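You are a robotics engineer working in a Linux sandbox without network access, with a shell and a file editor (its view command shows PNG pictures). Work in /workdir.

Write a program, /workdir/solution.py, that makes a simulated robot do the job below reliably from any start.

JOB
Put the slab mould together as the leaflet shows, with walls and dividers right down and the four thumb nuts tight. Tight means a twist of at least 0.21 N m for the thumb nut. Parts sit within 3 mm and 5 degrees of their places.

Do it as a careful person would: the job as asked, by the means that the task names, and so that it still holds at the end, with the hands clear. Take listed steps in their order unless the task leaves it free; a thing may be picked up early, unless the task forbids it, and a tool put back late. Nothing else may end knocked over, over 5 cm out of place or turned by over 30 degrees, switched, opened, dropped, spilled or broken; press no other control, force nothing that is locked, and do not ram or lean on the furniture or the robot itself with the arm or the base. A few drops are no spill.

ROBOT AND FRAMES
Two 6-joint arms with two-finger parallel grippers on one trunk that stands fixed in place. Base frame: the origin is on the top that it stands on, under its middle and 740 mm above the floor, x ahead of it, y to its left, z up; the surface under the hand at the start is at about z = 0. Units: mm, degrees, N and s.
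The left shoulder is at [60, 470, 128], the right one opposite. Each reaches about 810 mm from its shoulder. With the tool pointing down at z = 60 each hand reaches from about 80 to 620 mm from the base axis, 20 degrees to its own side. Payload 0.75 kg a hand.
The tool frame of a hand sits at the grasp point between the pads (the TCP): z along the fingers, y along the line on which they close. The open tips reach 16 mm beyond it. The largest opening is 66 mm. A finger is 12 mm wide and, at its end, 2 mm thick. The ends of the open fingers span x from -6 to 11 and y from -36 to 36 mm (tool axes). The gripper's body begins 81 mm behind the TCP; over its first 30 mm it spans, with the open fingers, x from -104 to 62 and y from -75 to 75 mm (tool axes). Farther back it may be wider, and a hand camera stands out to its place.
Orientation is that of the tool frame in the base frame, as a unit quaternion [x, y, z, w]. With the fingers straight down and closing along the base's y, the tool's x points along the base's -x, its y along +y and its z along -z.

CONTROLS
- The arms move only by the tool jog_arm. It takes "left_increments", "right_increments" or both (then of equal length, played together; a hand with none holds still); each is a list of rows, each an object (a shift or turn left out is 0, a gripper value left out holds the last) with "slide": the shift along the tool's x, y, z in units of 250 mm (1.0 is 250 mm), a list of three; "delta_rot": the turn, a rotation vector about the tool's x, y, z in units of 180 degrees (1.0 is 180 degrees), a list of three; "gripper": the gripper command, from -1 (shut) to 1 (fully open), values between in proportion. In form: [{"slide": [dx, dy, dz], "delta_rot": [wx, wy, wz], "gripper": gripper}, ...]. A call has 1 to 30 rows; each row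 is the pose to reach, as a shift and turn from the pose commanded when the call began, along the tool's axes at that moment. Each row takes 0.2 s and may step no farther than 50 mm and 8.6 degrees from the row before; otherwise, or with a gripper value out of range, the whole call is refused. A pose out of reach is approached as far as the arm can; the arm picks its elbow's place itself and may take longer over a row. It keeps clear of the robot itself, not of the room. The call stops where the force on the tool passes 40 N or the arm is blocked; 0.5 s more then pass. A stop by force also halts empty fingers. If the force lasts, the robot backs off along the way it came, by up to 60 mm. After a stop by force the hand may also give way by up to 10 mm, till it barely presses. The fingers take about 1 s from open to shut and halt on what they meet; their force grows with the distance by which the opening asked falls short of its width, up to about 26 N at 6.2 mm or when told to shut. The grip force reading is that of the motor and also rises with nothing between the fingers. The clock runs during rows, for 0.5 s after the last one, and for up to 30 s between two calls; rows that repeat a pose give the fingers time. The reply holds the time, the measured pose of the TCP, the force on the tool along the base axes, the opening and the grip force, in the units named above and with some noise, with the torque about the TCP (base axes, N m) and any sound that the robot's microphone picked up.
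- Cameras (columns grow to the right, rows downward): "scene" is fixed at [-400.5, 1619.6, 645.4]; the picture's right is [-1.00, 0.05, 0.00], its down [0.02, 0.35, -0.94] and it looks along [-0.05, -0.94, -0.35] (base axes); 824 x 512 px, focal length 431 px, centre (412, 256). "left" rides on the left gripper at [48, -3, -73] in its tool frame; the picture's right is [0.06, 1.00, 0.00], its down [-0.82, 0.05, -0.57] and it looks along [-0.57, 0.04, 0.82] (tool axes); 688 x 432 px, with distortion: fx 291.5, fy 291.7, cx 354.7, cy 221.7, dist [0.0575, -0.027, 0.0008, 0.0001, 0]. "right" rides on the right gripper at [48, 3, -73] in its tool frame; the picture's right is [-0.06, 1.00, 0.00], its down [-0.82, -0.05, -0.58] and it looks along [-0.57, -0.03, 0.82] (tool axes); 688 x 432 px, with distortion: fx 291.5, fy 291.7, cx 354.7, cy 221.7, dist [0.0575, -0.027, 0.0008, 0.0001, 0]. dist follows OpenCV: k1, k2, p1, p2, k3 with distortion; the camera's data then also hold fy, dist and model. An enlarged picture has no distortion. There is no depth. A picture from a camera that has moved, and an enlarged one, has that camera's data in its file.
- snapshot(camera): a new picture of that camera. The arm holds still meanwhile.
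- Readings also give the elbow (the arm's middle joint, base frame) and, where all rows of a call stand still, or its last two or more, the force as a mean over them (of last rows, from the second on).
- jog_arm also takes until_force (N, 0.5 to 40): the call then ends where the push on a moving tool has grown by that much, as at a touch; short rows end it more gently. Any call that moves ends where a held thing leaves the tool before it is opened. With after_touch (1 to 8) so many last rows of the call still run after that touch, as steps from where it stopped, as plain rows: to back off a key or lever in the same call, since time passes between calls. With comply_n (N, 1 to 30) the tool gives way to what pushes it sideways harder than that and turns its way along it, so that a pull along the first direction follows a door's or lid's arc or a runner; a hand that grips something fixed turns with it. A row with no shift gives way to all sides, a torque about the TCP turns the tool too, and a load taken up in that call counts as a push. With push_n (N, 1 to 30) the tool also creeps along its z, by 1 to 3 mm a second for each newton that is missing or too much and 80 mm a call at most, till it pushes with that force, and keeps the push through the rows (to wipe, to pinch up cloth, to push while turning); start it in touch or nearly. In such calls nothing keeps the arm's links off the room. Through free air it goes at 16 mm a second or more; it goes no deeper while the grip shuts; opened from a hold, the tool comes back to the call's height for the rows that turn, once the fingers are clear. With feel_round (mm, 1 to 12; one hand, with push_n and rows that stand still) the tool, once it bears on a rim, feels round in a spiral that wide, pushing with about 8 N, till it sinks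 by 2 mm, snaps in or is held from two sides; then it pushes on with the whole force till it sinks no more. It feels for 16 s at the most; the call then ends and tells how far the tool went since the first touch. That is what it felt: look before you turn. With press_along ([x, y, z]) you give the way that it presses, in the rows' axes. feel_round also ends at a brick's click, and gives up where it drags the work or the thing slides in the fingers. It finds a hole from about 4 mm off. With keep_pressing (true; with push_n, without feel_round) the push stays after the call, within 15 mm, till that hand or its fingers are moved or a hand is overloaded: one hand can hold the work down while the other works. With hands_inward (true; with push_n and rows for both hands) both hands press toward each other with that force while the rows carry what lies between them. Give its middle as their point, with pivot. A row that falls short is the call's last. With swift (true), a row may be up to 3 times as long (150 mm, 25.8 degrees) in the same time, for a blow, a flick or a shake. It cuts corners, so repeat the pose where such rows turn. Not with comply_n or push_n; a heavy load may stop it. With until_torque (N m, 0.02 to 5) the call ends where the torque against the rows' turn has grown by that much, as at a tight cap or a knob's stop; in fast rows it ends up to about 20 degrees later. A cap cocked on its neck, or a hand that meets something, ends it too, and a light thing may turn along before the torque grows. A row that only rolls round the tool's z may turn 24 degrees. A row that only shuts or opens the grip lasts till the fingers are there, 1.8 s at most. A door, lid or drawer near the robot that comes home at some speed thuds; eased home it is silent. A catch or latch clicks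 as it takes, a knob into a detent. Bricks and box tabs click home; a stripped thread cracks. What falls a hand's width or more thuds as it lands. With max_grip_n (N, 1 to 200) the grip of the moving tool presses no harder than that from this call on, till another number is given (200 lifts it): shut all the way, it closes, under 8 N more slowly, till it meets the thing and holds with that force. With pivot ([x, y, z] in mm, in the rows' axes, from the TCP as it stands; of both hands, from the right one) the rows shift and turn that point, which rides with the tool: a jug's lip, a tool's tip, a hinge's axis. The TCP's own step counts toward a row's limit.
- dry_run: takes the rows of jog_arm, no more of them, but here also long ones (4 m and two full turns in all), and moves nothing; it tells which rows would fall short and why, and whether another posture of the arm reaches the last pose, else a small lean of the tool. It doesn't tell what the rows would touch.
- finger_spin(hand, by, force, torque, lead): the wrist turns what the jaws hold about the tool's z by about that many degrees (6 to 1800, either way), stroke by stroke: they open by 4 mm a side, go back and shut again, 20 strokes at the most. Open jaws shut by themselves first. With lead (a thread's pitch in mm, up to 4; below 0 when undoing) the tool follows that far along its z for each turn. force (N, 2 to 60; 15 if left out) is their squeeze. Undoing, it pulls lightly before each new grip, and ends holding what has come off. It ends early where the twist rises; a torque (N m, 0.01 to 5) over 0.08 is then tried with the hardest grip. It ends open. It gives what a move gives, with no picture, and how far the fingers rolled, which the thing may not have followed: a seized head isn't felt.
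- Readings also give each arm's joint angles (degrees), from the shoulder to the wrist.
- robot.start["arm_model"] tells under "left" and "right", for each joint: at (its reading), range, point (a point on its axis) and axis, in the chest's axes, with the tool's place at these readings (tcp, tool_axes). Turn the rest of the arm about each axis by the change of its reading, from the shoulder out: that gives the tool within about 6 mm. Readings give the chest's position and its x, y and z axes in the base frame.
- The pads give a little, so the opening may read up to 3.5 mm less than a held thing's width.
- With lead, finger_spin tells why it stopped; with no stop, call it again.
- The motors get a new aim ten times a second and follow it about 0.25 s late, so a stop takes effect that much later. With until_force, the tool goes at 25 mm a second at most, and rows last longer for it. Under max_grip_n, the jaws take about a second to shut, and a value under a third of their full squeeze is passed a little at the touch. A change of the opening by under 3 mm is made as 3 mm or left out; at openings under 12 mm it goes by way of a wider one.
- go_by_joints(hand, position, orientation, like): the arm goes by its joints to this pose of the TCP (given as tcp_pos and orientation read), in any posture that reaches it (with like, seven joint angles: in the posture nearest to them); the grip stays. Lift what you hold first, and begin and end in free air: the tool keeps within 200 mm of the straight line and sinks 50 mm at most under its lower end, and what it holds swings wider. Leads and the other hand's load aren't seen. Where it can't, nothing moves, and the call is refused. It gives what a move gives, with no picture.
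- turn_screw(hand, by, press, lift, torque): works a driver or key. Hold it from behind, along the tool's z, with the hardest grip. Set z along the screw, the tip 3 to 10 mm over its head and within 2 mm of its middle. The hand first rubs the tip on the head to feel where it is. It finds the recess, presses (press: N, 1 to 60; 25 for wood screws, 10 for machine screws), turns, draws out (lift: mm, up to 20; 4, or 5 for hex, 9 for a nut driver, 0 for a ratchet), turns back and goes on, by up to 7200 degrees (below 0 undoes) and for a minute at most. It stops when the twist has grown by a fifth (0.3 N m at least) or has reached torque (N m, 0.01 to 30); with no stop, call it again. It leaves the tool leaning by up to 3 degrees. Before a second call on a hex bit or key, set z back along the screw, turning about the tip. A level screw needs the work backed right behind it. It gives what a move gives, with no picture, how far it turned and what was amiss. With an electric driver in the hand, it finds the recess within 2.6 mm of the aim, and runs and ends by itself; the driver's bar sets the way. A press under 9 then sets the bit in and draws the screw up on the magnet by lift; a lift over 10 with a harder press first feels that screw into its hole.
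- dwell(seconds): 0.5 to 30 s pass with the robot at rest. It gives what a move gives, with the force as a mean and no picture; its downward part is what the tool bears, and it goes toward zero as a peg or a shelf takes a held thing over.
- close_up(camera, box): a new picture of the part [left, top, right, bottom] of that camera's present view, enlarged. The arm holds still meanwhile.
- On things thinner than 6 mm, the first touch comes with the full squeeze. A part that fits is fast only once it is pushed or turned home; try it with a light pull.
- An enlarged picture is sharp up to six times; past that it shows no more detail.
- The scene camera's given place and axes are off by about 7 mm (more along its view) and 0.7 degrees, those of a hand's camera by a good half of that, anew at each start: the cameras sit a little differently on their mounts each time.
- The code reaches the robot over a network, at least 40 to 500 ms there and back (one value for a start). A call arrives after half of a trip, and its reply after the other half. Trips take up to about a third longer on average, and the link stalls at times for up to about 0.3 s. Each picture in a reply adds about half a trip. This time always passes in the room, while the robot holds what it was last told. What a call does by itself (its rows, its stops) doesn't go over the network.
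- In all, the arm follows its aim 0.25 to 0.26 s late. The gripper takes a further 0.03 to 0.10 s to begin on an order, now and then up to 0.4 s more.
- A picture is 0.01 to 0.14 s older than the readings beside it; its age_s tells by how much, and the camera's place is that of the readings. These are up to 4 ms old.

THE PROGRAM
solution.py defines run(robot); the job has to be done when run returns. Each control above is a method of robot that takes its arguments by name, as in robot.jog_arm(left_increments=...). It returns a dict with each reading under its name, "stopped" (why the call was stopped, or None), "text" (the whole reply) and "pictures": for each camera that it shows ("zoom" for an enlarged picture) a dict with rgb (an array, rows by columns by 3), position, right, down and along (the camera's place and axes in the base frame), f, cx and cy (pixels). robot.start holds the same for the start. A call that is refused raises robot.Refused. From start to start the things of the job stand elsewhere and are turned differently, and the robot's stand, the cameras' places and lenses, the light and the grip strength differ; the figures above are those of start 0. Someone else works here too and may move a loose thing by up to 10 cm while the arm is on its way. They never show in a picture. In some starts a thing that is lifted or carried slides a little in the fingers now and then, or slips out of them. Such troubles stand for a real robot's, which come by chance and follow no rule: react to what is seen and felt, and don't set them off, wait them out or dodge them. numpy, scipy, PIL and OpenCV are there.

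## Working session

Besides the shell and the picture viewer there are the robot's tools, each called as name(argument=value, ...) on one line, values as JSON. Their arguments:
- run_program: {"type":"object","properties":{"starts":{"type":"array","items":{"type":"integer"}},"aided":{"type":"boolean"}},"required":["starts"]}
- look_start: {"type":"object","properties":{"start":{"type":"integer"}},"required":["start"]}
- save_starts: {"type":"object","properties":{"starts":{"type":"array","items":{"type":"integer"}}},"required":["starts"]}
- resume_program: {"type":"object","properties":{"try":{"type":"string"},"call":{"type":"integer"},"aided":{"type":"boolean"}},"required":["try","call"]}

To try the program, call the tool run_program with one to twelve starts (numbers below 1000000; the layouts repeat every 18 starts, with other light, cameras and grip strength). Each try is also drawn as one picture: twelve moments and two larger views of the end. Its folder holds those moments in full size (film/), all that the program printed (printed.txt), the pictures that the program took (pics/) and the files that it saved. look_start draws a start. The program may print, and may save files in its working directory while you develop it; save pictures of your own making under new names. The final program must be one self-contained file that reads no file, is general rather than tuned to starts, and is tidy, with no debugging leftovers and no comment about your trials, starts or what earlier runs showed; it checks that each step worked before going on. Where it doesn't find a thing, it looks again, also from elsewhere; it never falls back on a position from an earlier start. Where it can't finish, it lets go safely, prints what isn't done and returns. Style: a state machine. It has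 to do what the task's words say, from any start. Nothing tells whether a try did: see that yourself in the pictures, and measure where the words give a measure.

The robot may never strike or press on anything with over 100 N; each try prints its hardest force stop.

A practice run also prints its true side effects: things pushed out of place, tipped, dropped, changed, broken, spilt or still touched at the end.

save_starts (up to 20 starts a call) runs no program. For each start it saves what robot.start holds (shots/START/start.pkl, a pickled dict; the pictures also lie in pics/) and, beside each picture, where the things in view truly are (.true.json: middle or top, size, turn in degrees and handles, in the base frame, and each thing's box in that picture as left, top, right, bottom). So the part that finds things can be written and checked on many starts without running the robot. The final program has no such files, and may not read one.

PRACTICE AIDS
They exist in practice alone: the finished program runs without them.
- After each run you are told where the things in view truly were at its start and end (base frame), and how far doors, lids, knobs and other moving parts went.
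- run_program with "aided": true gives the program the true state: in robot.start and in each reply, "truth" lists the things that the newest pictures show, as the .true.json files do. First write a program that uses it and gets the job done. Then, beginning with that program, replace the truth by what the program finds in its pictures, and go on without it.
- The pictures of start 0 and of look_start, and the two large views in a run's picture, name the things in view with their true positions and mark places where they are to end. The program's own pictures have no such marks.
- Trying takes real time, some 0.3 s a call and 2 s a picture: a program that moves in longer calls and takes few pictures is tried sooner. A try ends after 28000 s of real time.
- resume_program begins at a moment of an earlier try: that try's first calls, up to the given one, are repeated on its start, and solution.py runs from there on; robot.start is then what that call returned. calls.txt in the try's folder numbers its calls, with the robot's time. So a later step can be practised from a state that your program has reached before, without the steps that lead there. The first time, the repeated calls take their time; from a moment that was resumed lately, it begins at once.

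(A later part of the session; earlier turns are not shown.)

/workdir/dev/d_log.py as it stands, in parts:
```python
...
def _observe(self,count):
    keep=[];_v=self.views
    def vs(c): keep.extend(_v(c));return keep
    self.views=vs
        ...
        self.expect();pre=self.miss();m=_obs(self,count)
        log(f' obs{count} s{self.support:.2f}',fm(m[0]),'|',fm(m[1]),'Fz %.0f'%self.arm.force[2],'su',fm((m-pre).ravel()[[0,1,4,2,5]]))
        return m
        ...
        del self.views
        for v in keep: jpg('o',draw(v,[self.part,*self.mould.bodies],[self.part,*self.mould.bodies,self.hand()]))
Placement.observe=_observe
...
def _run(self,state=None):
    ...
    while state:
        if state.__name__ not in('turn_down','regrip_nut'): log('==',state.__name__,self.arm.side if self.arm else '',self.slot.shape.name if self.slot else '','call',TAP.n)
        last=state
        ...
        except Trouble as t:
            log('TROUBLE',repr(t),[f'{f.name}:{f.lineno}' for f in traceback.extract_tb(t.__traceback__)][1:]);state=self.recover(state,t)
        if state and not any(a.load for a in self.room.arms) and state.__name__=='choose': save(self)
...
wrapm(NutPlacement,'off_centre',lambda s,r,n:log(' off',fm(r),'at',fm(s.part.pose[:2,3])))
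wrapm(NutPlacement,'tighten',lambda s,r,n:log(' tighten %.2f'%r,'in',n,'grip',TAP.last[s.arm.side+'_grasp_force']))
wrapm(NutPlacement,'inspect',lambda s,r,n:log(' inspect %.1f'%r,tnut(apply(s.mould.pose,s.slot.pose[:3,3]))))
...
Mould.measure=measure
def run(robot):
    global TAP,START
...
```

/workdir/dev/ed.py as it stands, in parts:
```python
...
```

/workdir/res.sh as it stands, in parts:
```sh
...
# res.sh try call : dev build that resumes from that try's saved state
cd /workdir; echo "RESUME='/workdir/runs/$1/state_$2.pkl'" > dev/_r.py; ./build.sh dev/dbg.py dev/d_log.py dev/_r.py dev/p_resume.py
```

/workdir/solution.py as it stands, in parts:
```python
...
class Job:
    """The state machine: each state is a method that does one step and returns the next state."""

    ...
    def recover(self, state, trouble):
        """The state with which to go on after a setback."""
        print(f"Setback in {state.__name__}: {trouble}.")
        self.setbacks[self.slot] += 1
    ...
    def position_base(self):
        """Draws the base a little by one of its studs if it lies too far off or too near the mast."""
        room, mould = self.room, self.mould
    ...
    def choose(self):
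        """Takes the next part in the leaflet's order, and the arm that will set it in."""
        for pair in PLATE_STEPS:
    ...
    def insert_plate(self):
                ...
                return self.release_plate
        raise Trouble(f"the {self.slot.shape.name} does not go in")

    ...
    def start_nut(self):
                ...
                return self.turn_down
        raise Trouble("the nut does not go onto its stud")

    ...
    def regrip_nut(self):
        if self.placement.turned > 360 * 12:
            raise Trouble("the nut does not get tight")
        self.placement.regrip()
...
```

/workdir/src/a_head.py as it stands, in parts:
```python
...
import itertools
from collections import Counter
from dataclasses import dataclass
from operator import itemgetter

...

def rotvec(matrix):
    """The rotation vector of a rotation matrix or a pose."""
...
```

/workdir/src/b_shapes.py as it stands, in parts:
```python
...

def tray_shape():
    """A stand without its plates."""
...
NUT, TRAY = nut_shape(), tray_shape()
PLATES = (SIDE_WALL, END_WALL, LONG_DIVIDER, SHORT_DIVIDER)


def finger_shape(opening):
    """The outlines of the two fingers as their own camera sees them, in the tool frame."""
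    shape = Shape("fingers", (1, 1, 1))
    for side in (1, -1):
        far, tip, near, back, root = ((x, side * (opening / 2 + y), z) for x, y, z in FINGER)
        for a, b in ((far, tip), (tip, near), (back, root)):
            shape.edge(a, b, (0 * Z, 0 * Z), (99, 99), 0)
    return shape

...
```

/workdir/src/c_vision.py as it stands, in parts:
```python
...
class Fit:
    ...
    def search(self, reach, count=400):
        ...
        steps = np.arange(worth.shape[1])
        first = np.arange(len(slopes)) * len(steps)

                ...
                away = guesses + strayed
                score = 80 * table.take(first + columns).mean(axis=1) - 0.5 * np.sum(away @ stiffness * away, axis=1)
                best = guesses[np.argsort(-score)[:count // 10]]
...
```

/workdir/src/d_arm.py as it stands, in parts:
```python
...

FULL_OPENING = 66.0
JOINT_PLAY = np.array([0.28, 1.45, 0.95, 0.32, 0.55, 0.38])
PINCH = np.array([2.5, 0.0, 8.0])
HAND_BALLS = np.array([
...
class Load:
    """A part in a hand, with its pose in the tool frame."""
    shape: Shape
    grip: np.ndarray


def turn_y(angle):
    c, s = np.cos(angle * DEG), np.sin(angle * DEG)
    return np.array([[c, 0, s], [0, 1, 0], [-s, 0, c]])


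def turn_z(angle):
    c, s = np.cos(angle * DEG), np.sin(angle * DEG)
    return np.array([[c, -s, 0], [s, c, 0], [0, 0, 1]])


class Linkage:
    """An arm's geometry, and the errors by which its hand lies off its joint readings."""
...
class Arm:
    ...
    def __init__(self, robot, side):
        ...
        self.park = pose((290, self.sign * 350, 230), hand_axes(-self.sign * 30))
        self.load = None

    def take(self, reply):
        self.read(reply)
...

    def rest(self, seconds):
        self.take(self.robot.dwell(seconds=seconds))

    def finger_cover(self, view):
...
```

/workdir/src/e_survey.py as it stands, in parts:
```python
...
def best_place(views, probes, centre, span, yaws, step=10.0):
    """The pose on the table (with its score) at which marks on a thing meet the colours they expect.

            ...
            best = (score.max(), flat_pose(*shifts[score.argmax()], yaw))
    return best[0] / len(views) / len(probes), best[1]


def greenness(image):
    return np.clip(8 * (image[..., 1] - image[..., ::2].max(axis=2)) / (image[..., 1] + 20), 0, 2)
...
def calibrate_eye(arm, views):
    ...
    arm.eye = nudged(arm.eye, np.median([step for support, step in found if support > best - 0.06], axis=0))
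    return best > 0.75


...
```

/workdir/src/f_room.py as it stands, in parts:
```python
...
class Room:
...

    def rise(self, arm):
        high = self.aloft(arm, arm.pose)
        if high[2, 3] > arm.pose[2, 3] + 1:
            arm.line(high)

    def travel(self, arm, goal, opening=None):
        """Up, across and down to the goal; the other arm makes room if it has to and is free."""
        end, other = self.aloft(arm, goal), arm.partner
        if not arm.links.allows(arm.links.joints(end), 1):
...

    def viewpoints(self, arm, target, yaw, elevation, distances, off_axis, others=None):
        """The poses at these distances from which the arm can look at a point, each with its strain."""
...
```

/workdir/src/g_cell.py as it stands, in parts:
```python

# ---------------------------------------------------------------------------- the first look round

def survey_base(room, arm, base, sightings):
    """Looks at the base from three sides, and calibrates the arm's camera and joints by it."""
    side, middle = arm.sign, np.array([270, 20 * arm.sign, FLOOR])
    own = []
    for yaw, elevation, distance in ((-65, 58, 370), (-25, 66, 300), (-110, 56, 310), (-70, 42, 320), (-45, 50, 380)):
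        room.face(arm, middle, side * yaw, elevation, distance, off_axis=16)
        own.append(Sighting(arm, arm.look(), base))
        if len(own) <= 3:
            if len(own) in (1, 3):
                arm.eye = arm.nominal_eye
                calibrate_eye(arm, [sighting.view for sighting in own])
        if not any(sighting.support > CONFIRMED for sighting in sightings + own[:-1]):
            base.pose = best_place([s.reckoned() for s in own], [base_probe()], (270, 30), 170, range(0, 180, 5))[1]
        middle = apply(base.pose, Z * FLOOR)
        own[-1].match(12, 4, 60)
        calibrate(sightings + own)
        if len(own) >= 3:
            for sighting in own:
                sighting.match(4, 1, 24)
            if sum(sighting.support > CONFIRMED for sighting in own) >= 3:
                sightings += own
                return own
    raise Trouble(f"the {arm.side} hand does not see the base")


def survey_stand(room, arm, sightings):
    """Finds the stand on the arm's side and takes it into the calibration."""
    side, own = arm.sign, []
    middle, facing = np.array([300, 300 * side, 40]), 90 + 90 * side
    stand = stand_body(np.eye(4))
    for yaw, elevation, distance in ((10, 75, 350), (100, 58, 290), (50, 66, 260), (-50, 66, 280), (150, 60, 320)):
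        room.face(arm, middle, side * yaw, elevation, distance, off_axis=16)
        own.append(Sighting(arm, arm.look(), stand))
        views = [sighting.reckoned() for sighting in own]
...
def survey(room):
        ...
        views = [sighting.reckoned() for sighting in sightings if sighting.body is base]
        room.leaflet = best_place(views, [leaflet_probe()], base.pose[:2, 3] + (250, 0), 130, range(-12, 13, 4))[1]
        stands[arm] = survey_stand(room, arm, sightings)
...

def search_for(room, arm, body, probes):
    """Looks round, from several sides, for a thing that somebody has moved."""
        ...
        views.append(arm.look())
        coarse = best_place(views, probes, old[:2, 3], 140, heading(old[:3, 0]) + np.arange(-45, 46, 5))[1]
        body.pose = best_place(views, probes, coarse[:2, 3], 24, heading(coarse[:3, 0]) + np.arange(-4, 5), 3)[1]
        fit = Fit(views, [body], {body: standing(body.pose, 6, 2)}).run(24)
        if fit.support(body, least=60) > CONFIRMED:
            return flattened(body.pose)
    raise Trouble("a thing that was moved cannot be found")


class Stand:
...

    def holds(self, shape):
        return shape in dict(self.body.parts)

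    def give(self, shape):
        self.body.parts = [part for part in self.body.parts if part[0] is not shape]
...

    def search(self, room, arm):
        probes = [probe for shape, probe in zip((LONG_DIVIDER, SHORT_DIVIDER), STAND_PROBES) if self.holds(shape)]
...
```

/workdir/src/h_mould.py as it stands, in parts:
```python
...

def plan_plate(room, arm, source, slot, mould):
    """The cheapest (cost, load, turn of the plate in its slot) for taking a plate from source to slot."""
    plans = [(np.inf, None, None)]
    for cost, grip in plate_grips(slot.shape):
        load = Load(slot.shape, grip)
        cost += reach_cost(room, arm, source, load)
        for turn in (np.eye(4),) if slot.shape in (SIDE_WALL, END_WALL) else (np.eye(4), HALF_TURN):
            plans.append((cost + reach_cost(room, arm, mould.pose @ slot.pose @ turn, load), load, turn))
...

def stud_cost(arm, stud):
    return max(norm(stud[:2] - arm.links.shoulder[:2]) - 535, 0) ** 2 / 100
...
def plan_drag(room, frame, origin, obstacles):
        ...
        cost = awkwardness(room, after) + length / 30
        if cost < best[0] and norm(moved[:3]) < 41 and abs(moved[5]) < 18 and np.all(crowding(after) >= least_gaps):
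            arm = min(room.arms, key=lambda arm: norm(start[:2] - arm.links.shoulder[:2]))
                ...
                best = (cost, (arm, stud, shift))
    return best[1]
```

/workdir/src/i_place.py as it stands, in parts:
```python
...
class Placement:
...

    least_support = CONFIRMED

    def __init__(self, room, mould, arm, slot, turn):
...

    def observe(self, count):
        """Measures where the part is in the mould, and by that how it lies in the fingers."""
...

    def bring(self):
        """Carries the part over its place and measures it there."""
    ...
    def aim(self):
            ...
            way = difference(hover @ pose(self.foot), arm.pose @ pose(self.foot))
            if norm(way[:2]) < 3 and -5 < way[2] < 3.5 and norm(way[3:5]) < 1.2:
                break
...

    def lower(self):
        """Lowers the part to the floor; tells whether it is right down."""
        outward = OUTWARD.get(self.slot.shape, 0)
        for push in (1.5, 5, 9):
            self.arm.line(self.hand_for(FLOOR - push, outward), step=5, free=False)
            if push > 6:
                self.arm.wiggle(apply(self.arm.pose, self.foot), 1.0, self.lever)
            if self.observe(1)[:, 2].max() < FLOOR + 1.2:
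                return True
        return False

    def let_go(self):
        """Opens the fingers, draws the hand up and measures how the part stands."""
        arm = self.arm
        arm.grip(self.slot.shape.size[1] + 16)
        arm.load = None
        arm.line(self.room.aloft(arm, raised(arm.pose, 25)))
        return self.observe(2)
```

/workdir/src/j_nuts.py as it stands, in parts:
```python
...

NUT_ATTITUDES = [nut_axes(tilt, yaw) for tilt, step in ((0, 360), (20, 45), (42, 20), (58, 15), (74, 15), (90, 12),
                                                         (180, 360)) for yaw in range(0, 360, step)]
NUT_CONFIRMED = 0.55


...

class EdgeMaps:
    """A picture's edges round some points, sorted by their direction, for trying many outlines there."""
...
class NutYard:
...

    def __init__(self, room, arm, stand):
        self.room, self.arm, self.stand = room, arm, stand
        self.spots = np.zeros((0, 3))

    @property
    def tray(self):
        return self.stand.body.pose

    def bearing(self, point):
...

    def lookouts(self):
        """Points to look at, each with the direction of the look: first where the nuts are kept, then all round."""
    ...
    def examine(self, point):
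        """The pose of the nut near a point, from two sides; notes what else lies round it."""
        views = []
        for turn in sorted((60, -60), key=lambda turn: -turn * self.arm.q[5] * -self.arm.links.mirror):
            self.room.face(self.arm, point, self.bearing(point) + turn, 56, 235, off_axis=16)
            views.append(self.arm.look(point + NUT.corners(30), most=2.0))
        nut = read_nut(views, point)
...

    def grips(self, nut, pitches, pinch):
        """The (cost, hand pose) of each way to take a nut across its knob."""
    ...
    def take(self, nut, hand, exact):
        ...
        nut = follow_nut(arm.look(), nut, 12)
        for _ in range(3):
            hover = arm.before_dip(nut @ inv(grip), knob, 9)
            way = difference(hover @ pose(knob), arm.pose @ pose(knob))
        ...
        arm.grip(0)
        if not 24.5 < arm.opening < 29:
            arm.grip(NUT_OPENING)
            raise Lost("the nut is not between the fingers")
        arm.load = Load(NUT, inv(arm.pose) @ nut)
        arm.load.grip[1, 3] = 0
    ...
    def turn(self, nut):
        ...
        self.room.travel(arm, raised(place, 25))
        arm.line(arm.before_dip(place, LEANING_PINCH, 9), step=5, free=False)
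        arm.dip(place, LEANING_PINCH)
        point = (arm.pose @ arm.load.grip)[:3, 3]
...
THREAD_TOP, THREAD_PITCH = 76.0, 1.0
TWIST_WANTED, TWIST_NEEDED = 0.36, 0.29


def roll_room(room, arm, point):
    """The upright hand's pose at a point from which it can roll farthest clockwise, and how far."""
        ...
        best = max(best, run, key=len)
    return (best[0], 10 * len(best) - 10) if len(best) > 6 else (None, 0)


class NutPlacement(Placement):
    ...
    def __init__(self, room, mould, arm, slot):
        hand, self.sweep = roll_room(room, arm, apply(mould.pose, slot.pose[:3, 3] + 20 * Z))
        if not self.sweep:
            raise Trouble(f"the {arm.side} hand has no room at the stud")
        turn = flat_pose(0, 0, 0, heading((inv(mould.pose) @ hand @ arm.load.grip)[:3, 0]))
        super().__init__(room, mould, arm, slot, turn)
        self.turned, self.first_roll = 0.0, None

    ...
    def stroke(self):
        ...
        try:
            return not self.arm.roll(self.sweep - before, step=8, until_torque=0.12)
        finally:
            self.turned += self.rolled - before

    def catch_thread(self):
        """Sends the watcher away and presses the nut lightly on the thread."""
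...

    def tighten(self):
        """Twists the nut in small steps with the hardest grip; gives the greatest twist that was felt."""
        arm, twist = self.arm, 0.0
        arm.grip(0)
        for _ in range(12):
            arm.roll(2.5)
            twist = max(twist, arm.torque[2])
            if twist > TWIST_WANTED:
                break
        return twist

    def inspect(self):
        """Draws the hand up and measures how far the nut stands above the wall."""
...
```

```bash
cd /workdir && cp -r src src_018 && cat > dev/_e.py <<'E'
exec(open('/workdir/dev/ed.py').read())
# ---- shapes
between('src/b_shapes.py','def tray_shape():','PLATES = (','''def leaflet_shape():
    """The front of the leaflet, which leans back from its lower edge."""
    shape = Shape("leaflet", (193, 420, 265), roughness=0.5)
    corners = [(193, -210, 265), (0, -210, 0), (0, 210, 0), (193, 210, 265)]
    for a, b in zip(corners, corners[1:]):
        shape.edge(a, b, (0 * Z, 0 * Z), (99, 99), 0)
    return shape


NUT, LEAFLET = nut_shape(), leaflet_shape()
''')
sub('src/b_shapes.py','''PLATES = (SIDE_WALL, END_WALL, LONG_DIVIDER, SHORT_DIVIDER)
''','''PLATES = (SIDE_WALL, END_WALL, LONG_DIVIDER, SHORT_DIVIDER)
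STAND_BOXES = np.array([[(-60, -115, 0), (60, 115, STAND_TOP)],
                        [(-56, -65, 0), (-40, 115, 26)], [(40, -65, 0), (56, 115, 26)]])
MOULD_BOXES = np.array([[(-143, -98, 0), (143, 98, FLOOR)], [(-135, -91, 0), (135, 91, 88)]])


def box_gaps(points, frame, boxes):
    """How far each point lies outside the nearest of the boxes that stand in this frame."""
    local = apply(inv(frame), points)[:, None]
    return np.maximum(boxes[:, 0] - local, local - boxes[:, 1]).max(axis=2).min(axis=1)
''')
sub('src/c_vision.py','first = np.arange(len(slopes)) * len(steps)','starts = np.arange(len(slopes)) * len(steps)','table.take(first + columns)','table.take(starts + columns)')
# ---- arm
sub('src/d_arm.py','''    def rest(self, seconds):
        self.take(self.robot.dwell(seconds=seconds))
''','''    def holds(self, shape):
        """Whether the shut fingers stand as far apart as this part is thick."""
        return 0.975 * shape.size[1] - 2.8 < self.opening < shape.size[1] + 1.2
''','''    """A part in a hand, with its pose in the tool frame."""
    shape: Shape
    grip: np.ndarray
''','''    """A part in a hand, with its pose in the tool frame and the pose at which it was taken."""
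    shape: Shape
    grip: np.ndarray
    source: np.ndarray = None
''','''        self.load = None

    def take''','''        self.load = None

    def take''','''def turn_y(angle):
    c, s = np.cos(angle * DEG), np.sin(angle * DEG)
    return np.array([[c, 0, s], [0, 1, 0], [-s, 0, c]])


def turn_z(angle):
    c, s = np.cos(angle * DEG), np.sin(angle * DEG)
    return np.array([[c, -s, 0], [s, c, 0], [0, 0, 1]])


''','','FULL_OPENING = 66.0\n','FULL_OPENING = 66.0\nTOUCH = 22.0\n')
sub('src/a_head.py','def rotvec(matrix):','''def turn_y(angle):
    c, s = np.cos(angle * DEG), np.sin(angle * DEG)
    return np.array([[c, 0, s], [0, 1, 0], [-s, 0, c]])


def turn_z(angle):
    c, s = np.cos(angle * DEG), np.sin(angle * DEG)
    return np.array([[c, -s, 0], [s, c, 0], [0, 0, 1]])


def rotvec(matrix):''','from collections import Counter\n','from collections import Counter\nfrom contextlib import suppress\n')
sub('src/e_survey.py','''    return best > 0.75
''','')
# ---- room
between('src/f_room.py','    def rise(self, arm):','    def travel(','''    def rise(self, arm):
        """Lifts the hand clear; where straight up is out of reach, it leans toward its parking pose."""
        high = self.aloft(arm, arm.pose)
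        if high[2, 3] > arm.pose[2, 3] + 1:
            goals = [self.aloft(arm, nudged(high, share * difference(arm.park, high))) for share in np.arange(0, 1, 0.05)]
            arm.line(next((goal for goal in goals if arm.links.allows(arm.links.joints(goal), 1)), arm.park))

''')
sub('src/f_room.py','''    def viewpoints(self''','''    def put_back(self, arm):
        """Lowers what the hand holds till it rests where it was taken from, and lets go of it."""
        hand = arm.load.source @ inv(arm.load.grip)
        with suppress(Trouble):
            self.travel(arm, self.aloft(arm, hand))
            arm.line(hand, step=5, free=False, until_force=TOUCH)
        arm.grip(arm.opening + 18)
        arm.load = None

    def viewpoints(self''')
# ---- survey
between('src/g_cell.py','def survey_base(','def survey_stand(','''def survey_base(room, arm, base, sightings):
    """Looks at the base from three sides, and calibrates the arm's camera and joints by it."""
    middle, own = SHARED_GROUND + FLOOR * Z, []
    for yaw, elevation, distance in ((-65, 58, 370), (-25, 66, 300), (-110, 56, 310), (-70, 42, 320), (-45, 50, 380)):
        room.face(arm, middle, arm.sign * yaw, elevation, distance, off_axis=16)
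        own.append(Sighting(arm, arm.look(), base))
        if len(own) in (1, 3):
            arm.eye = arm.nominal_eye
            calibrate_eye(arm, [sighting.view for sighting in own])
        if not any(sighting.support > CONFIRMED for sighting in sightings + own):
            views = [sighting.reckoned() for sighting in own]
            base.pose = best_place(views, [base_probe()], SHARED_GROUND, 170, range(0, 180, 5))[1]
        middle = apply(base.pose, Z * FLOOR)
        own[-1].match(12, 4, 60)
        calibrate(sightings + own)
        if len(own) >= 3:
            for sighting in own:
                sighting.match(4, 1, 24)
            if sum(sighting.support > CONFIRMED for sighting in own) >= 3:
                return own
    raise Trouble(f"the {arm.side} hand does not see the base")


def survey_leaflet(sightings, base):
    """The pose of the leaflet, which stands behind the base in the pictures of it."""
    views = [sighting.reckoned() for sighting in sightings if sighting.body is base]
    coarse = best_place(views, [leaflet_probe()], base.pose[:2, 3] + (250, 0), 130, range(-12, 13, 4))[1]
    leaflet = Body(coarse, LEAFLET)
    fit = Fit(views, [leaflet], {leaflet: standing(coarse, 9, 3)}).run(24)
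    return flattened(leaflet.pose) if fit.support(leaflet, least=40) > 0.5 else coarse


''')
between('src/g_cell.py','def survey_stand(','def search_for(','''def survey_stand(room, arm):
    """Finds the stand on the arm's side; gives its sightings."""
    ground, facing = SHARED_GROUND + (30, 300 * arm.sign, 0), 90 + 90 * arm.sign
    middle, stand, own = ground + 40 * Z, stand_body(np.eye(4)), []
    for yaw, elevation, distance in ((10, 75, 350), (100, 58, 290), (50, 66, 260), (-50, 66, 280), (150, 60, 320)):
        room.face(arm, middle, arm.sign * yaw, elevation, distance, off_axis=16)
        own.append(Sighting(arm, arm.look(), stand))
        views = [sighting.reckoned() for sighting in own]
        stand.pose = closest_place(views, STAND_PROBES, flat_pose(*ground, facing), 190)
        middle = apply(stand.pose, (0, 10, 40))
        if len(own) >= 3:
            for sighting in own:
                sighting.match(8, 2, 40)
            if sum(sighting.support > CONFIRMED for sighting in own) >= 2:
                return own
    raise Trouble(f"the {arm.side} hand does not see its stand")


def survey(room):
    """Calibrates both arms and finds the leaflet; gives the pose of the base and of each arm's stand."""
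    base, stands, sightings = Body(np.eye(4), BASE), {}, []
    for arm in room.arms:
        room.travel(arm, arm.park, FULL_OPENING)
    for arm in room.arms:
        sightings += survey_base(room, arm, base, sightings)
        room.leaflet = survey_leaflet(sightings, base)
        sightings += survey_stand(room, arm)
        stands[arm] = sightings[-1].body
        calibrate(sightings)
    for sighting in sightings:
        sighting.match(2, 0.5, 14)
    calibrate(sightings)
    room.leaflet = survey_leaflet(sightings, base)
    return base.pose, {arm: stand.pose for arm, stand in stands.items()}


''')
sub('src/g_cell.py','''        coarse = best_place(views, probes, old[:2, 3], 140, heading(old[:3, 0]) + np.arange(-45, 46, 5))[1]
        body.pose = best_place(views, probes, coarse[:2, 3], 24, heading(coarse[:3, 0]) + np.arange(-4, 5), 3)[1]
''','''        body.pose = closest_place(views, probes, old, 140)
''','''            return flattened(body.pose)
    raise Trouble("a thing''','''            return flattened(body.pose)
    body.pose = old
    raise Trouble("a thing''','the first look round\n\n','the first look round\n\nSHARED_GROUND = np.array([270.0, 15.0, 0.0])\n\n\n')
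sub('src/e_survey.py','def greenness(image):','''def closest_place(views, probes, guess, span):
    """The best place within a span and an eighth of a turn of a guess: first coarsely, then finely."""
    coarse = best_place(views, probes, guess[:2, 3], span, heading(guess[:3, 0]) + np.arange(-45, 46, 5))
    return best_place(views, probes, coarse[:2, 3], 24, heading(coarse[:3, 0]) + np.arange(-4, 5), 3)


def greenness(image):''','The pose on the table (with its score) at which','The pose on the table at which','return best[0] / len(views) / len(probes), best[1]','return best[1]')
sub('src/g_cell.py','range(0, 180, 5))[1]','range(0, 180, 5))','range(-12, 13, 4))[1]','range(-12, 13, 4))')
sub('src/h_mould.py','norm(moved[:3]) < 41','norm(moved[:3]) < 39')
# ---- placement
between('src/i_place.py','    def observe(self, count):','    def bring(self):','''    def locate(self, count):
        """Fits the part to fresh views, ever farther from where it is expected; tells whether it was seen."""
        views, expected = self.views(count), self.part.pose
        pinch = apply(inv(self.mould.pose) @ self.arm.pose, PINCH) if self.arm.load else expected[:3, 3]
        across = 1.5 if count > 1 or not self.measured else 0.4
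        for slide, swing in ((2, 1), (5, 4), (10, 12)):
            spread = spread_of(expected, (slide, across, slide), (across / 2, swing, across / 2), pinch, expected[:3, :3])
            self.support = self.mould.measure(views, self.part, spread, 3 * slide + 2 * swing, [self.hand()])
            if self.support > self.least_support:
                return True
            self.part.pose = expected
        return False

    def observe(self, count):
        """Measures where the part is in the mould, and by that how it lies in the fingers."""
        arm, shape = self.arm, self.slot.shape
        if arm.load and not arm.holds(shape):
            raise Slipped(f"the {shape.name} is no longer between the fingers")
        if not self.locate(count) and not self.locate(2):
            raise Lost(f"the {shape.name} is not seen where it should be")
        self.measured = True
        if arm.load:
            arm.load.grip = inv(arm.pose) @ self.mould.pose @ self.part.pose
        return self.miss()

''')
sub('src/i_place.py','''        for _ in range(3):
            hover''','''        for attempt in range(3):
            hover''','if norm(way[:2]) < 3 and -5','if attempt and norm(way[:2]) < 3 and -5','least_support = CONFIRMED\n','least_support = CONFIRMED - 0.04\n')
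between('src/i_place.py','    def lower(self):',None,'''    def lower(self):
        """Makes sure that both ends follow, then lowers the part to the floor; tells whether it is down."""
        arm, outward = self.arm, OUTWARD.get(self.slot.shape, 0)
        if not self.sink(self.slot.entries[-1] - 7):
            return False
        for push, slack in ((1.5, 1.2), (4, 2), (5, 2.5), (8, 3)):
            arm.line(self.hand_for(FLOOR - push, outward), step=5, free=False, until_force=TOUCH)
            if push > 4:
                arm.wiggle(apply(arm.pose, self.foot), 1.0, self.lever)
            if self.observe(1)[:, 2].max() < FLOOR + slack:
                return True
        return False

    def over_slot(self):
        """Whether the part was last seen right over or in its place."""
        return self.measured and abs(self.miss()[:, :2]).max() < 8

    def let_go(self):
        """Opens the fingers and draws the hand up."""
        arm = self.arm
        arm.grip(self.slot.shape.size[1] + 16)
        arm.load, self.part.pose = None, self.mould.target(self.slot) @ self.turn
        arm.line(self.room.aloft(arm, raised(arm.pose, 25)))

    def seated(self):
        """Measures the part that stands by itself; tells whether it is in its place and right down."""
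        miss = self.observe(2)
        return abs(miss[:, :2]).max() < 2.8 and abs(miss[:, 2].mean() - FLOOR) < 1.5 and miss[:, 2].max() < FLOOR + 2.5
''')
# ---- nuts
between('src/j_nuts.py','NUT_ATTITUDES = [','NUT_CONFIRMED','''NUT_ATTITUDES = [nut_axes(tilt, yaw) for tilt, step in ((0, 360), (20, 45), (42, 20), (58, 15), (74, 15), (90, 12),
                                                         (112, 20), (134, 20), (156, 36), (180, 360))
                 for yaw in range(0, 360, step)]
''')
sub('src/j_nuts.py','class EdgeMaps:','''def looks_black(view, point):
    """Whether a nut's breadth round a point is colourless, and darker than what lies round it."""
    angles = np.linspace(0, 2 * np.pi, 24, endpoint=False)
    ring = np.c_[np.cos(angles), np.sin(angles)] * view.span(point, 1)
    colours = view.colours(view.project(point) + np.multiply.outer((4, 8, 21), ring)) + 10
    inner, outer = np.median(colours[:2], axis=(0, 1)), np.median(colours[2].max(axis=1))
    return outer > 1.12 * inner.max() and inner.min() > 0.78 * inner.max()


class EdgeMaps:''','''    def __init__(self, room, arm, stand):
        self.room, self.arm, self.stand = room, arm, stand
        self.spots = np.zeros((0, 3))

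    @property
    def tray(self):
        return self.stand.body.pose
''','''    def __init__(self, room, mould, arm, stand):
        self.room, self.mould, self.arm, self.tray = room, mould, arm, stand.body.pose
        self.spots = np.zeros((0, 3))
''','if not 24.5 < arm.opening < 29:','if not arm.holds(NUT):','arm.load = Load(NUT, inv(arm.pose) @ nut)','arm.load = Load(NUT, inv(arm.pose) @ nut, nut)',
'''        arm.line(arm.before_dip(place, LEANING_PINCH, 9), step=5, free=False)
''','''        if not arm.line(arm.before_dip(place, LEANING_PINCH, 9), step=5, free=False, until_force=TOUCH):
            raise Trouble("something is in the way where the nut was to be set down")
''')
between('src/j_nuts.py','    def lookouts(self):','    def grips(self','''    def lookouts(self, hint):
        """Points to look at, each with the turn of the look: where a nut was last known to be, then all round."""
        side = self.arm.sign
        marks = [(0, -115, 90), (0, -115, -90), (0, -115, 0), (110, -150, 60), (-110, -120, -90), (0, -230, 90),
                 (0, 60, -60), (140, 60, 0), (-130, 60, -90), (0, 150, 30), (0, -115, 150)]
        lookouts = [(apply(self.tray, (-side * x, y, 10)), side * turn) for x, y, turn in marks]
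        if hint is not None:
            lookouts[:0] = [(np.r_[hint[:2], 10], side * turn) for turn in (45, -70)]
        return lookouts + [(apply(self.mould.pose, stud * (1.3, 1.6, 0.1)), 0) for stud in STUDS]

    def candidates(self, view, point):
        """The points round a point at which a view seems to show a nut, the likeliest first."""
        spots = dark_spots(view, point, 190)
        spots = spots[box_gaps(spots, self.mould.pose, MOULD_BOXES[1:]) > 0]
        spots = [spot for spot in spots if self.room.gap(np.r_[spot, 0][None]) > 10][:8]
        matches = [match_nut([view], spot, 13, [13.5, 21], NUT_ATTITUDES) for spot in spots]
        return [frame[:3, 3] for score, frame in sorted(matches, key=first, reverse=True)
                if score > 6 and looks_black(view, frame[:3, 3])]

    def search(self, hint=None):
        """The pose of the first nut that is found."""
        tried = []
        for point, turn in self.lookouts(hint):
            with suppress(Trouble):
                self.room.face(self.arm, point, self.bearing(point) + turn, 64, 300, off_axis=16)
                for place in self.candidates(self.arm.look(), point):
                    if sum(norm(place - other) < 15 for other in tried) < 2:
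                        with suppress(Trouble):
                            return self.examine(place, len(tried) % 2)
                        tried.append(place)
        raise Trouble(f"the {self.arm.side} hand finds no nut")

    def examine(self, point, steep=False):
        """The pose of the nut near a point, from two sides; notes what else lies round it."""
        views, bearing = [], self.bearing(point)
        nearer = np.copysign(60, wrap(heading(-self.arm.pose[:3, 0]) - bearing))
        for turn in (nearer, -nearer):
            self.room.face(self.arm, point, bearing + turn + 30 * steep, 66 if steep else 56, 235, off_axis=16)
            views.append(self.arm.look(point + NUT.corners(30), most=2.0))
        nut = read_nut(views, point)
        spots = np.vstack([dark_spots(view, point, 130) for view in views])
        self.spots = spots[norm(spots - nut[:3, 3], axis=1) > 30]
        return nut

    def crowding(self, hand):
        """The cost of having the hand at this pose: by the arm's strain, and by how near it comes to things."""
        links = self.arm.links
        cost = links.strain(hand)
        if not np.isfinite(cost):
            return cost
        marks, wanted, balls = apply(hand, HAND_MARKS[:, :3]), HAND_MARKS[:, 3], links.balls(hand)
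        radius = norm(marks[:, :2] - links.shoulder[:2], axis=1)
        gaps = np.min([marks[:, 2], box_gaps(marks, self.tray, STAND_BOXES), box_gaps(marks, self.mould.pose, MOULD_BOXES),
                       radius - 62, np.maximum(radius - 100, marks[:, 2] - 25)], axis=0)
        outward = np.maximum(apply(inv(self.tray), marks)[:, 1] + 185, marks[:, 2] - 40)
        unsure = np.c_[norm(marks[:, None] - self.spots, axis=2) - 18, outward].min(axis=1)
        cost += 8 * np.max((1 - gaps / wanted).clip(0)) ** 2 + 2 * np.max((1 - unsure / wanted).clip(0, 1.5))
        body = np.min(box_gaps(balls[3:, :3], self.mould.pose, MOULD_BOXES) - balls[3:, 3])
        return cost + links.strain(self.room.aloft(self.arm, hand)) + max(18 - min(self.room.gap(balls), body), 0) ** 2 / 10

''')
sub('src/j_nuts.py','TWIST_WANTED, TWIST_NEEDED = 0.36, 0.29','TWIST_WANTED, TWIST_NEEDED = 0.33, 0.26',
'self.turned, self.first_roll = 0.0, None','self.turned, self.first_roll, self.drags, self.twist = 0.0, None, [0.05], 0.0',
'''        try:
            return not self.arm.roll(self.sweep - before, step=8, until_torque=0.12)
        finally:
            self.turned += self.rolled - before
''','''        free = self.arm.roll(self.sweep - before, step=8, until_torque=0.12)
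        self.turned += self.rolled - before
        if free:
            self.drags.append(self.arm.torque[2])
        return not free
''')
between('src/j_nuts.py','    def tighten(self):',None,'''    def tighten(self):
        """Twists the nut in small steps with the hardest grip, and notes the twist beyond the wrist's own drag."""
        arm, self.twist = self.arm, 0.0
        arm.grip(0)
        for _ in range(12):
            arm.roll(2.5)
            self.twist = max(self.twist, arm.torque[2] - np.median(self.drags))
            if self.twist > TWIST_WANTED:
                break

    def inspect(self):
        """Draws the hand up and measures how far the nut stands above the wall."""
        arm, mould = self.arm, self.mould
        arm.grip(NUT_OPENING)
        stud = apply(mould.pose, self.slot.pose[:3, 3])
        for turn in (0, 50, -50):
            self.room.face(arm, stud - 15 * Z, heading(stud - arm.links.shoulder) + turn, 45, 230, off_axis=17)
            view, self.part.pose = arm.look(stud + NUT.corners(50), most=2.0), self.slot.pose
            mould.relocate(view, [self.part])
            if mould.measure([view], self.part, spread_of(self.part.pose, (0.2, 0.2, 3), 0.5), 9) > self.least_support:
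                return self.miss()[0, 2] - WALL_TOP
        raise NutGone("the nut is not on its stud")

    def come_back(self, height):
        """Brings the open hand round a nut that stands this far above the wall."""
        arm, self.part.pose = self.arm, self.mould.pose @ raised(self.slot.pose, height)
        hand, self.sweep = roll_room(self.room, arm, apply(self.part.pose, KNOB) + AXIAL_PINCH + 8 * Z)
        self.room.travel(arm, hand, NUT_OPENING)
        self.turned, self.first_roll = 360 * (THREAD_TOP - WALL_TOP - height) / THREAD_PITCH, arm.q[5]
''')
sub('src/j_nuts.py','''    return (best[0], 10 * len(best) - 10) if len(best) > 6 else (None, 0)
''','''    if len(best) < 7:
        raise Trouble(f"the {arm.side} hand has no room at the stud")
    return best[0], 10 * len(best) - 10
''','''        if not self.sweep:
            raise Trouble(f"the {arm.side} hand has no room at the stud")
''','','def roll_room(','''class NutGone(Lost):
    """A nut is no longer on its stud."""


def roll_room(''')
sub('src/h_mould.py','''    def search(self, room, arm):''','''    def relocate(self, view, blockers=()):
        """Registers a view, and takes the mould's pose as the arm that took the view sees it."""
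        reckoned = view.pose
        self.register(view, blockers)
        self.pose = flattened(reckoned @ inv(view.pose))

    def search(self, room, arm):''')
E
python3 dev/_e.py && cat > src/k_job.py <<'E'


# ---------------------------------------------------------------------------- the job

PATIENCE = 8


class Job:
    """The state machine: each state is a method that does one step and returns the next state."""

    def __init__(self, robot):
        self.room = Room(robot)
        self.mould = self.origin = self.stands = None
        self.arm = self.slot = self.placement = self.yard = self.nut = self.hint = self.pending = None
        self.setbacks, self.drags, self.given_up = Counter(), 0, []

    def run(self):
        state = self.look_round
        while state:
            try:
                state = state()
            except Trouble as trouble:
                print(f"Setback in {state.__name__}: {trouble}.")
                state = self.recover(state, trouble)

    # ------------------------------------------------------------------------ setbacks

    def recover(self, state, trouble):
        """The state with which to go on after a setback."""
        self.setbacks[self.slot] += 1
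        slipped = isinstance(trouble, Slipped)
        if slipped and self.arm.load:
            self.hint, self.arm.load = self.arm.pose[:3, 3], None
        if self.setbacks[self.slot] > PATIENCE:
            return self.give_up
        if isinstance(trouble, MouldMoved) and state != self.find_mould:
            self.pending = self.carry if self.arm and self.arm.load else state
            return self.find_mould
        if self.slot is None or state in (self.find_mould, self.find_stand) and not slipped:
            return state
        return self.recover_nut(state, trouble) if self.slot.shape is NUT else self.recover_plate(state, trouble)

    def recover_plate(self, state, trouble):
        if self.arm.load:
            return self.carry
        if state in (self.release_plate, self.check_plate, self.retake_plate):
            self.placement.stations = None
            return self.check_plate
        if isinstance(trouble, Slipped):
            if state != self.pick_plate and self.placement.over_slot():
                return self.release_plate
            self.stands[self.arm].take_back(self.slot.shape)
        return self.find_stand if isinstance(trouble, Lost) else self.pick_plate

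    def recover_nut(self, state, trouble):
        if self.arm.load:
            return self.carry if state in (self.carry, self.start_nut) else self.put_nut_back
        if state in (self.find_nut, self.turn_nut, self.pick_nut, self.carry) or isinstance(trouble, NutGone):
            return self.find_nut
        return self.check_nut

    def find_mould(self):
        for arm in self.room.arms:
            self.room.travel(arm, arm.park)
        self.mould.search(self.room, next(arm for arm in self.room.arms if not arm.load))
        return self.pending

    def find_stand(self):
        self.stands[self.arm].search(self.room, self.arm)
        return self.pick_plate

    def put_nut_back(self):
        self.room.put_back(self.arm)
        return self.find_nut

    def give_up(self):
        """Lets go of the part in hand; the other nuts can still go on without one nut, but not without a plate."""
        self.given_up.append(self.slot)
        for arm in self.room.arms:
            if arm.load:
                self.room.put_back(arm)
            else:
                arm.grip(min(arm.opening + 18, FULL_OPENING))
        return self.choose if self.slot and self.slot.shape is NUT else self.finish

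    # ------------------------------------------------------------------------ the base

    def look_round(self):
        self.origin, stands = survey(self.room)
        self.mould = Mould(self.origin)
        self.stands = {arm: Stand(frame) for arm, frame in stands.items()}
        return self.position_base

    def position_base(self):
        """Draws the base a little by one of its studs if it lies too far off or too near the mast."""
        obstacles = [(stand.body.pose, (62, 116)) for stand in self.stands.values()]
        obstacles.append((self.room.leaflet @ pose(100 * X), (100, 215)))
        plan = plan_drag(self.room, self.mould.pose, self.origin, obstacles)
        if plan is None or self.drags >= 2 or self.setbacks[None] >= 4:
            return self.choose
        self.mould.drag(self.room, *plan)
        self.drags += 1
        return self.position_base

    def choose(self):
        """Takes the next part in the leaflet's order, and the arm that will set it in."""
        self.hint = None
        for pair in PLATE_STEPS:
            slots = [slot for slot in pair if slot not in self.mould.parts]
            if slots:
                shape = slots[0].shape
                arms = [arm for arm in self.room.arms if self.stands[arm].holds(shape)]
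                order = min((slots, slots[::-1]), key=lambda order: sum(
                    plan_plate(self.room, arm, self.stands[arm].pose_of(shape), slot, self.mould)[0]
                    for arm, slot in zip(arms, order)))
                self.arm, self.slot = arms[0], order[0]
                return self.pick_plate
        left, right = (arm.links.shoulder for arm in self.room.arms)
        studs = {slot: apply(self.origin, slot.pose[:3, 3]) for slot in NUT_SLOTS}
        slots = sorted(NUT_SLOTS, key=lambda slot: norm(studs[slot] - left) - norm(studs[slot] - right))
        for index in (0, 3, 1, 2):
            if slots[index] not in [*self.mould.parts, *self.given_up]:
                self.arm, self.slot = self.room.arms[index // 2], slots[index]
                return self.find_nut
        return self.finish

    # ------------------------------------------------------------------------ walls and dividers

    def pick_plate(self):
        room, arm, shape, stand = self.room, self.arm, self.slot.shape, self.stands[self.arm]
        plate = stand.pose_of(shape)
        grip, turn = self.plan_grip(plate)
        room.face(arm, plate[:3, 3] + 25 * Z, heading(-(plate @ inv(grip))[:3, 0]), 66, 220, off_axis=16)
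        plate = stand.locate(arm.look(), shape, 14)
        room.travel(arm, raised(plate @ inv(grip), 50), FULL_OPENING)
        pinch_plate(arm, shape, stand.locate(arm.look(), shape, 5), grip)
        stand.give(shape)
        self.placement = Placement(room, self.mould, arm, self.slot, turn)
        room.rise(arm)
        return self.carry

    def plan_grip(self, plate):
        cost, load, turn = plan_plate(self.room, self.arm, plate, self.slot, self.mould)
        if not np.isfinite(cost):
            raise Trouble(f"the {self.slot.shape.name} or its place is out of reach")
        return load.grip, turn

    def carry(self):
        self.placement.bring()
        return self.start_nut if self.slot.shape is NUT else self.insert_plate

    def insert_plate(self):
        for _ in range(3):
            self.placement.aim()
            if self.placement.enter() and self.placement.lower():
                return self.release_plate
        raise Trouble(f"the {self.slot.shape.name} does not go in")

    def release_plate(self):
        self.placement.let_go()
        return self.check_plate

    def check_plate(self):
        if not self.placement.seated() and not self.placement.seated():
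            self.setbacks[self.slot] += 2
            return self.retake_plate if self.setbacks[self.slot] <= PATIENCE else self.give_up
        self.mould.add(self.slot, self.placement.part)
        return self.choose

    def retake_plate(self):
        """Takes hold of a plate that stands in the mould but is not down, to set it in anew."""
        placement = self.placement
        plate = self.mould.pose @ placement.part.pose
        _, load, _ = plan_plate(self.room, self.arm, plate, self.slot, self.mould, [placement.turn])
        if load is None:
            raise Trouble(f"the {self.slot.shape.name} is out of reach")
        self.room.travel(self.arm, raised(plate @ inv(load.grip), 50))
        pinch_plate(self.arm, self.slot.shape, plate, load.grip)
        return self.carry

    # ------------------------------------------------------------------------ nuts

    def find_nut(self):
        self.yard = NutYard(self.room, self.mould, self.arm, self.stands[self.arm])
        self.nut = self.yard.search(self.hint)
        return self.take_nut

    def take_nut(self):
        self.hint = self.nut[:3, 3]
        return self.turn_nut if tilt_of(self.nut) else self.pick_nut

    def turn_nut(self):
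        self.setbacks[self.slot] += 0.5
        self.hint = self.yard.turn(self.nut)
        self.nut = self.yard.examine(self.hint)
        return self.take_nut if self.setbacks[self.slot] <= PATIENCE else self.give_up

    def pick_nut(self):
        self.yard.pick(self.nut)
        self.placement = NutPlacement(self.room, self.mould, self.arm, self.slot)
        return self.carry

    def start_nut(self):
        for _ in range(3):
            self.placement.aim()
            if self.placement.enter():
                self.placement.catch_thread()
                return self.turn_down
        raise Trouble("the nut does not go onto its stud")

    def turn_down(self):
        stiff = self.placement.stroke()
        return self.tighten_nut if stiff or self.placement.turned > 2300 else self.regrip_nut

    def regrip_nut(self):
        if self.placement.turned > 3000:
            raise Trouble("the nut does not get tight")
        self.placement.regrip()
        return self.turn_down

    def tighten_nut(self):
        if self.placement.rolled > self.placement.sweep - 25:
            self.placement.regrip()
        self.placement.tighten()
        if self.placement.twist > TWIST_NEEDED:
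            return self.check_nut
        self.setbacks[self.slot] += 0.5
        return self.regrip_nut if self.setbacks[self.slot] <= PATIENCE else self.give_up

    def check_nut(self):
        """A nut is done if it was felt to be tight and is seen to be down; else the hand goes back to it."""
        placement = self.placement
        height = placement.inspect()
        if height < 1.5 and placement.twist > TWIST_NEEDED:
            placement.part.pose = placement.part.seat = self.slot.pose
            self.mould.parts[self.slot] = placement.part
            return self.choose
        self.setbacks[self.slot] += 1
        placement.come_back(max(height, 0))
        return self.regrip_nut

    # ------------------------------------------------------------------------ the end

    def finish(self):
        """Takes the hands away and tells what is not done."""
        for arm in self.room.arms:
            with suppress(Trouble):
                self.room.travel(arm, arm.park)
        done = self.mould.parts if self.mould else {}
        missing = Counter(slot.shape.name for slot in itertools.chain(*PLATE_STEPS, NUT_SLOTS) if slot not in done)
        if missing:
            print("Not done:", ", ".join(f"{count} x {name}" for name, count in missing.items()))
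        else:
            print("The mould is together and its four nuts are tight.")


def run(robot):
    Job(robot).run()
E
cat > dev/_e.py <<'E'
exec(open('/workdir/dev/ed.py').read())
sub('src/h_mould.py','''def plan_plate(room, arm, source, slot, mould):
    """The cheapest (cost, load, turn of the plate in its slot) for taking a plate from source to slot."""
    plans = [(np.inf, None, None)]
''','''def plan_plate(room, arm, source, slot, mould, turns=None):
    """The cheapest (cost, load, turn of the plate in its slot) for taking a plate from source to slot."""
    plans = [(np.inf, None, None)]
    turns = turns or [np.eye(4)] + [HALF_TURN] * (slot.shape in (LONG_DIVIDER, SHORT_DIVIDER))
''','for turn in (np.eye(4),) if slot.shape in (SIDE_WALL, END_WALL) else (np.eye(4), HALF_TURN):','for turn in turns:',
'def stud_cost(','''def pinch_plate(arm, shape, plate, grip):
    """Brings the fingers down on both sides of an upright plate and shuts them."""
    hand, opening = plate @ inv(grip), shape.size[1] + 20
    arm.line(raised(hand, 28), step=5, opening=opening)
    if arm.line(hand, step=5, free=False, until_force=TOUCH):
        arm.grip(0)
    if not arm.holds(shape):
        arm.grip(opening)
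        raise Lost(f"the {shape.name} is not between the fingers")
    arm.load = Load(shape, inv(arm.pose) @ plate, plate)


def stud_cost(''','''    def search(self, room, arm):''','''    def sight(self, room, arm, point):
        """Relocates the mould by a look at it near one of its points."""
        target = apply(self.pose, point * (0.7, 0.7, 0) + 40 * Z)
        room.face(arm, target, heading(target - arm.links.shoulder), 62, 270, off_axis=17)
        self.relocate(arm.look())

    def drag(self, room, arm, stud, shift):
        """Draws the bare base over the table by a stud."""
        self.sight(room, arm, stud)
        pinch = apply(self.pose, stud - 40 * Z)
        hands = [pose(pinch - axes @ PINCH, axes) for axes in (hand_axes(heading(shift) + s) for s in (90, -90))]
        hand = min(hands, key=lambda frame: arm.links.strain(frame) + max(20 - room.gap(arm.links.balls(frame)), 0))
        room.travel(arm, hand, 40)
        try:
            arm.grip(0)
            if not 2 < arm.opening < 9:
                raise MouldMoved("the stud is not between the fingers")
            arm.line(pose(shift + 4 * unit(shift)) @ hand, step=5, free=False)
            arm.relax()
        finally:
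            arm.grip(40)
        self.pose = dragged(self.pose, stud, (arm.pose - hand)[:3, 3] * (1, 1, 0))
        self.sight(room, arm, stud)

    def search(self, room, arm):''')
sub('src/i_place.py','''        views = []
        for index''','''        views = []
        if not self.stations:
            self.stations = watch_poses(self.room, self.arm, self.mould, self.slot, [self.arm.pose])
        for index''')
sub('src/k_job.py','''        if slipped and self.arm.load:
            self.hint, self.arm.load = self.arm.pose[:3, 3], None
''','''        if slipped and self.arm and self.arm.load:
            self.hint, self.arm.load = self.arm.pose[:3, 3], None
''')
sub('dev/d_log.py','''        for v in keep: jpg(''','''        for v in keep[-2:]: jpg(''',"    def vs(c): keep.extend(_v(c));return keep","    def vs(c): r=_v(c);keep.extend(r);return r",
"log(f' obs{count} s","log(f' obs{len(keep)} s",
"wrapm(NutPlacement,'tighten',lambda s,r,n:log(' tighten %.2f'%r,","wrapm(NutPlacement,'tighten',lambda s,r,n:log(' tighten %.2f drag %.2f'%(s.twist,np.median(s.drags)),",
"def run(robot):","""_sl=survey_leaflet
def survey_leaflet(s,b):
    T=_sl(s,b);o=[o for o in TAP.truth or [] if 'leaflet' in o['name']];l=Body(T,LEAFLET)
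    log(' leaflet s%.2f'%Fit([x.view for x in s if x.body is b],[l],{}).support(l),[(fm(apply(inv(T),o['centre']),0),round(heading(T[:3,0])-90-o['yaw'])) for o in o]);return T
def scene(tag):
    r=TAP.close_up(camera='scene',box=[110,170,350,320]);jpg(tag,next(iter(r['pictures'].values()))['rgb'][...,::-1])
    log('  truth',[(o['name'][:5],fm(o['centre'],0),o.get('tilt')) for o in TAP.truth or [] if 'leaf' not in o['name']])
def run(robot):""","state=self.recover(state,t)","state=self.recover(state,t);isinstance(t,Slipped) and scene('slip')",
"state.__name__ not in('turn_down','regrip_nut')","state.__name__ not in('turn_down','regrip_nut','take_nut','release_plate')")
E
python3 dev/_e.py; ./build.sh; python3 -m pyflakes solution.py 2>&1 | head; timeout 500 python3 dev/t_plan.py 2>&1 | cut -c1-200 | tail -20
```

```text
2325 solution.py
python3.13: No module named pyflakes
0: awk 0 far 540 mast 170 | 0/36 0/48 1/59 1/48 0/49 2/37 0/48 1/69 0.1 1.4
1: awk 18 -> r[-8. 26.  7.] 0 far 539 mast 145 | 0/47 0/35 0/49 1/70 0/48 0/49 0/48 1/59 0.2 1.3
2: awk 3 far 503 mast 125 | 0/36 0/47 0/48 0/56 0/49 0/37 0/48 0/59 0.1 1.5
3: awk 0 far 489 mast 166 | 0/59 0/59 0/24 0/48 0/49 1/61 0/24 0/48 0.1 1.6
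4: awk 23 -> l[-21. -31.  -8.] 0 far 529 mast 150 | 0/48 0/48 1/59 0/49 0/49 0/37 0/59 0/48 0.2 1.4
5: awk 21 -> r[-10.  34.   8.] 0 far 532 mast 150 | 0/35 0/48 0/49 2/70 0/49 3/37 0/48 1/70 0.2 1.4
6: awk 15 -> l[ -8. -19.  -8.] 0 far 534 mast 159 | 0/35 0/48 1/59 0/49 0/50 0/49 0/59 0/48 0.2 1.4
7: awk 6 -> l[ 6. -4. -7.] 0 far 539 mast 146 | 0/36 0/47 0/59 0/49 0/49 0/49 0/59 0/48 0.2 1.4
8: awk 17 -> l[ -8. -21.  -8.] 0 far 536 mast 150 | 0/35 0/47 1/59 0/49 0/48 0/49 0/58 0/60 0.2 1.6
9: awk 1 far 545 mast 184 | 0/48 0/36 0/49 1/70 0/49 0/49 0/47 0/59 0.1 1.4
10: awk 26 -> l[-20. -12.   8.] 14 far 548 mast 217 | 0/58 2/59 0/49 0/60 0/49 3/56 0/48 7/47 0.3 1.4
11: awk 14 -> l[29. 16. -9.] 0 far 535 mast 146 | 0/48 0/48 0/60 0/49 0/49 0/37 0/59 0/48 0.2 1.4
12: awk 1 far 512 mast 133 | 0/47 0/48 0/48 0/59 0/49 0/49 0/47 0/59 0.1 1.6
13: awk 0 far 477 mast 246 | 1/58 0/60 0/36 0/48 0/49 0/60 0/48 0/59 0.1 1.5
14: awk 18 -> r[28. -7. 14.] 0 far 501 mast 143 | 0/48 0/36 1/59 0/60 0/49 0/49 0/47 0/59 0.2 1.5
15: awk 0 far 452 mast 181 | 0/70 0/47 0/24 0/37 0/61 0/60 0/24 0/48 0.1 1.9
16: awk 4 -> l[ 22. -11.  -1.] 0 far 508 mast 147 | 0/48 0/48 0/59 0/49 0/49 0/49 0/59 0/47 0.2 1.6
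17: awk 0 far 525 mast 143 | 0/36 0/48 0/49 2/70 0/49 4/72 0/48 1/59 0.1 1.4
```

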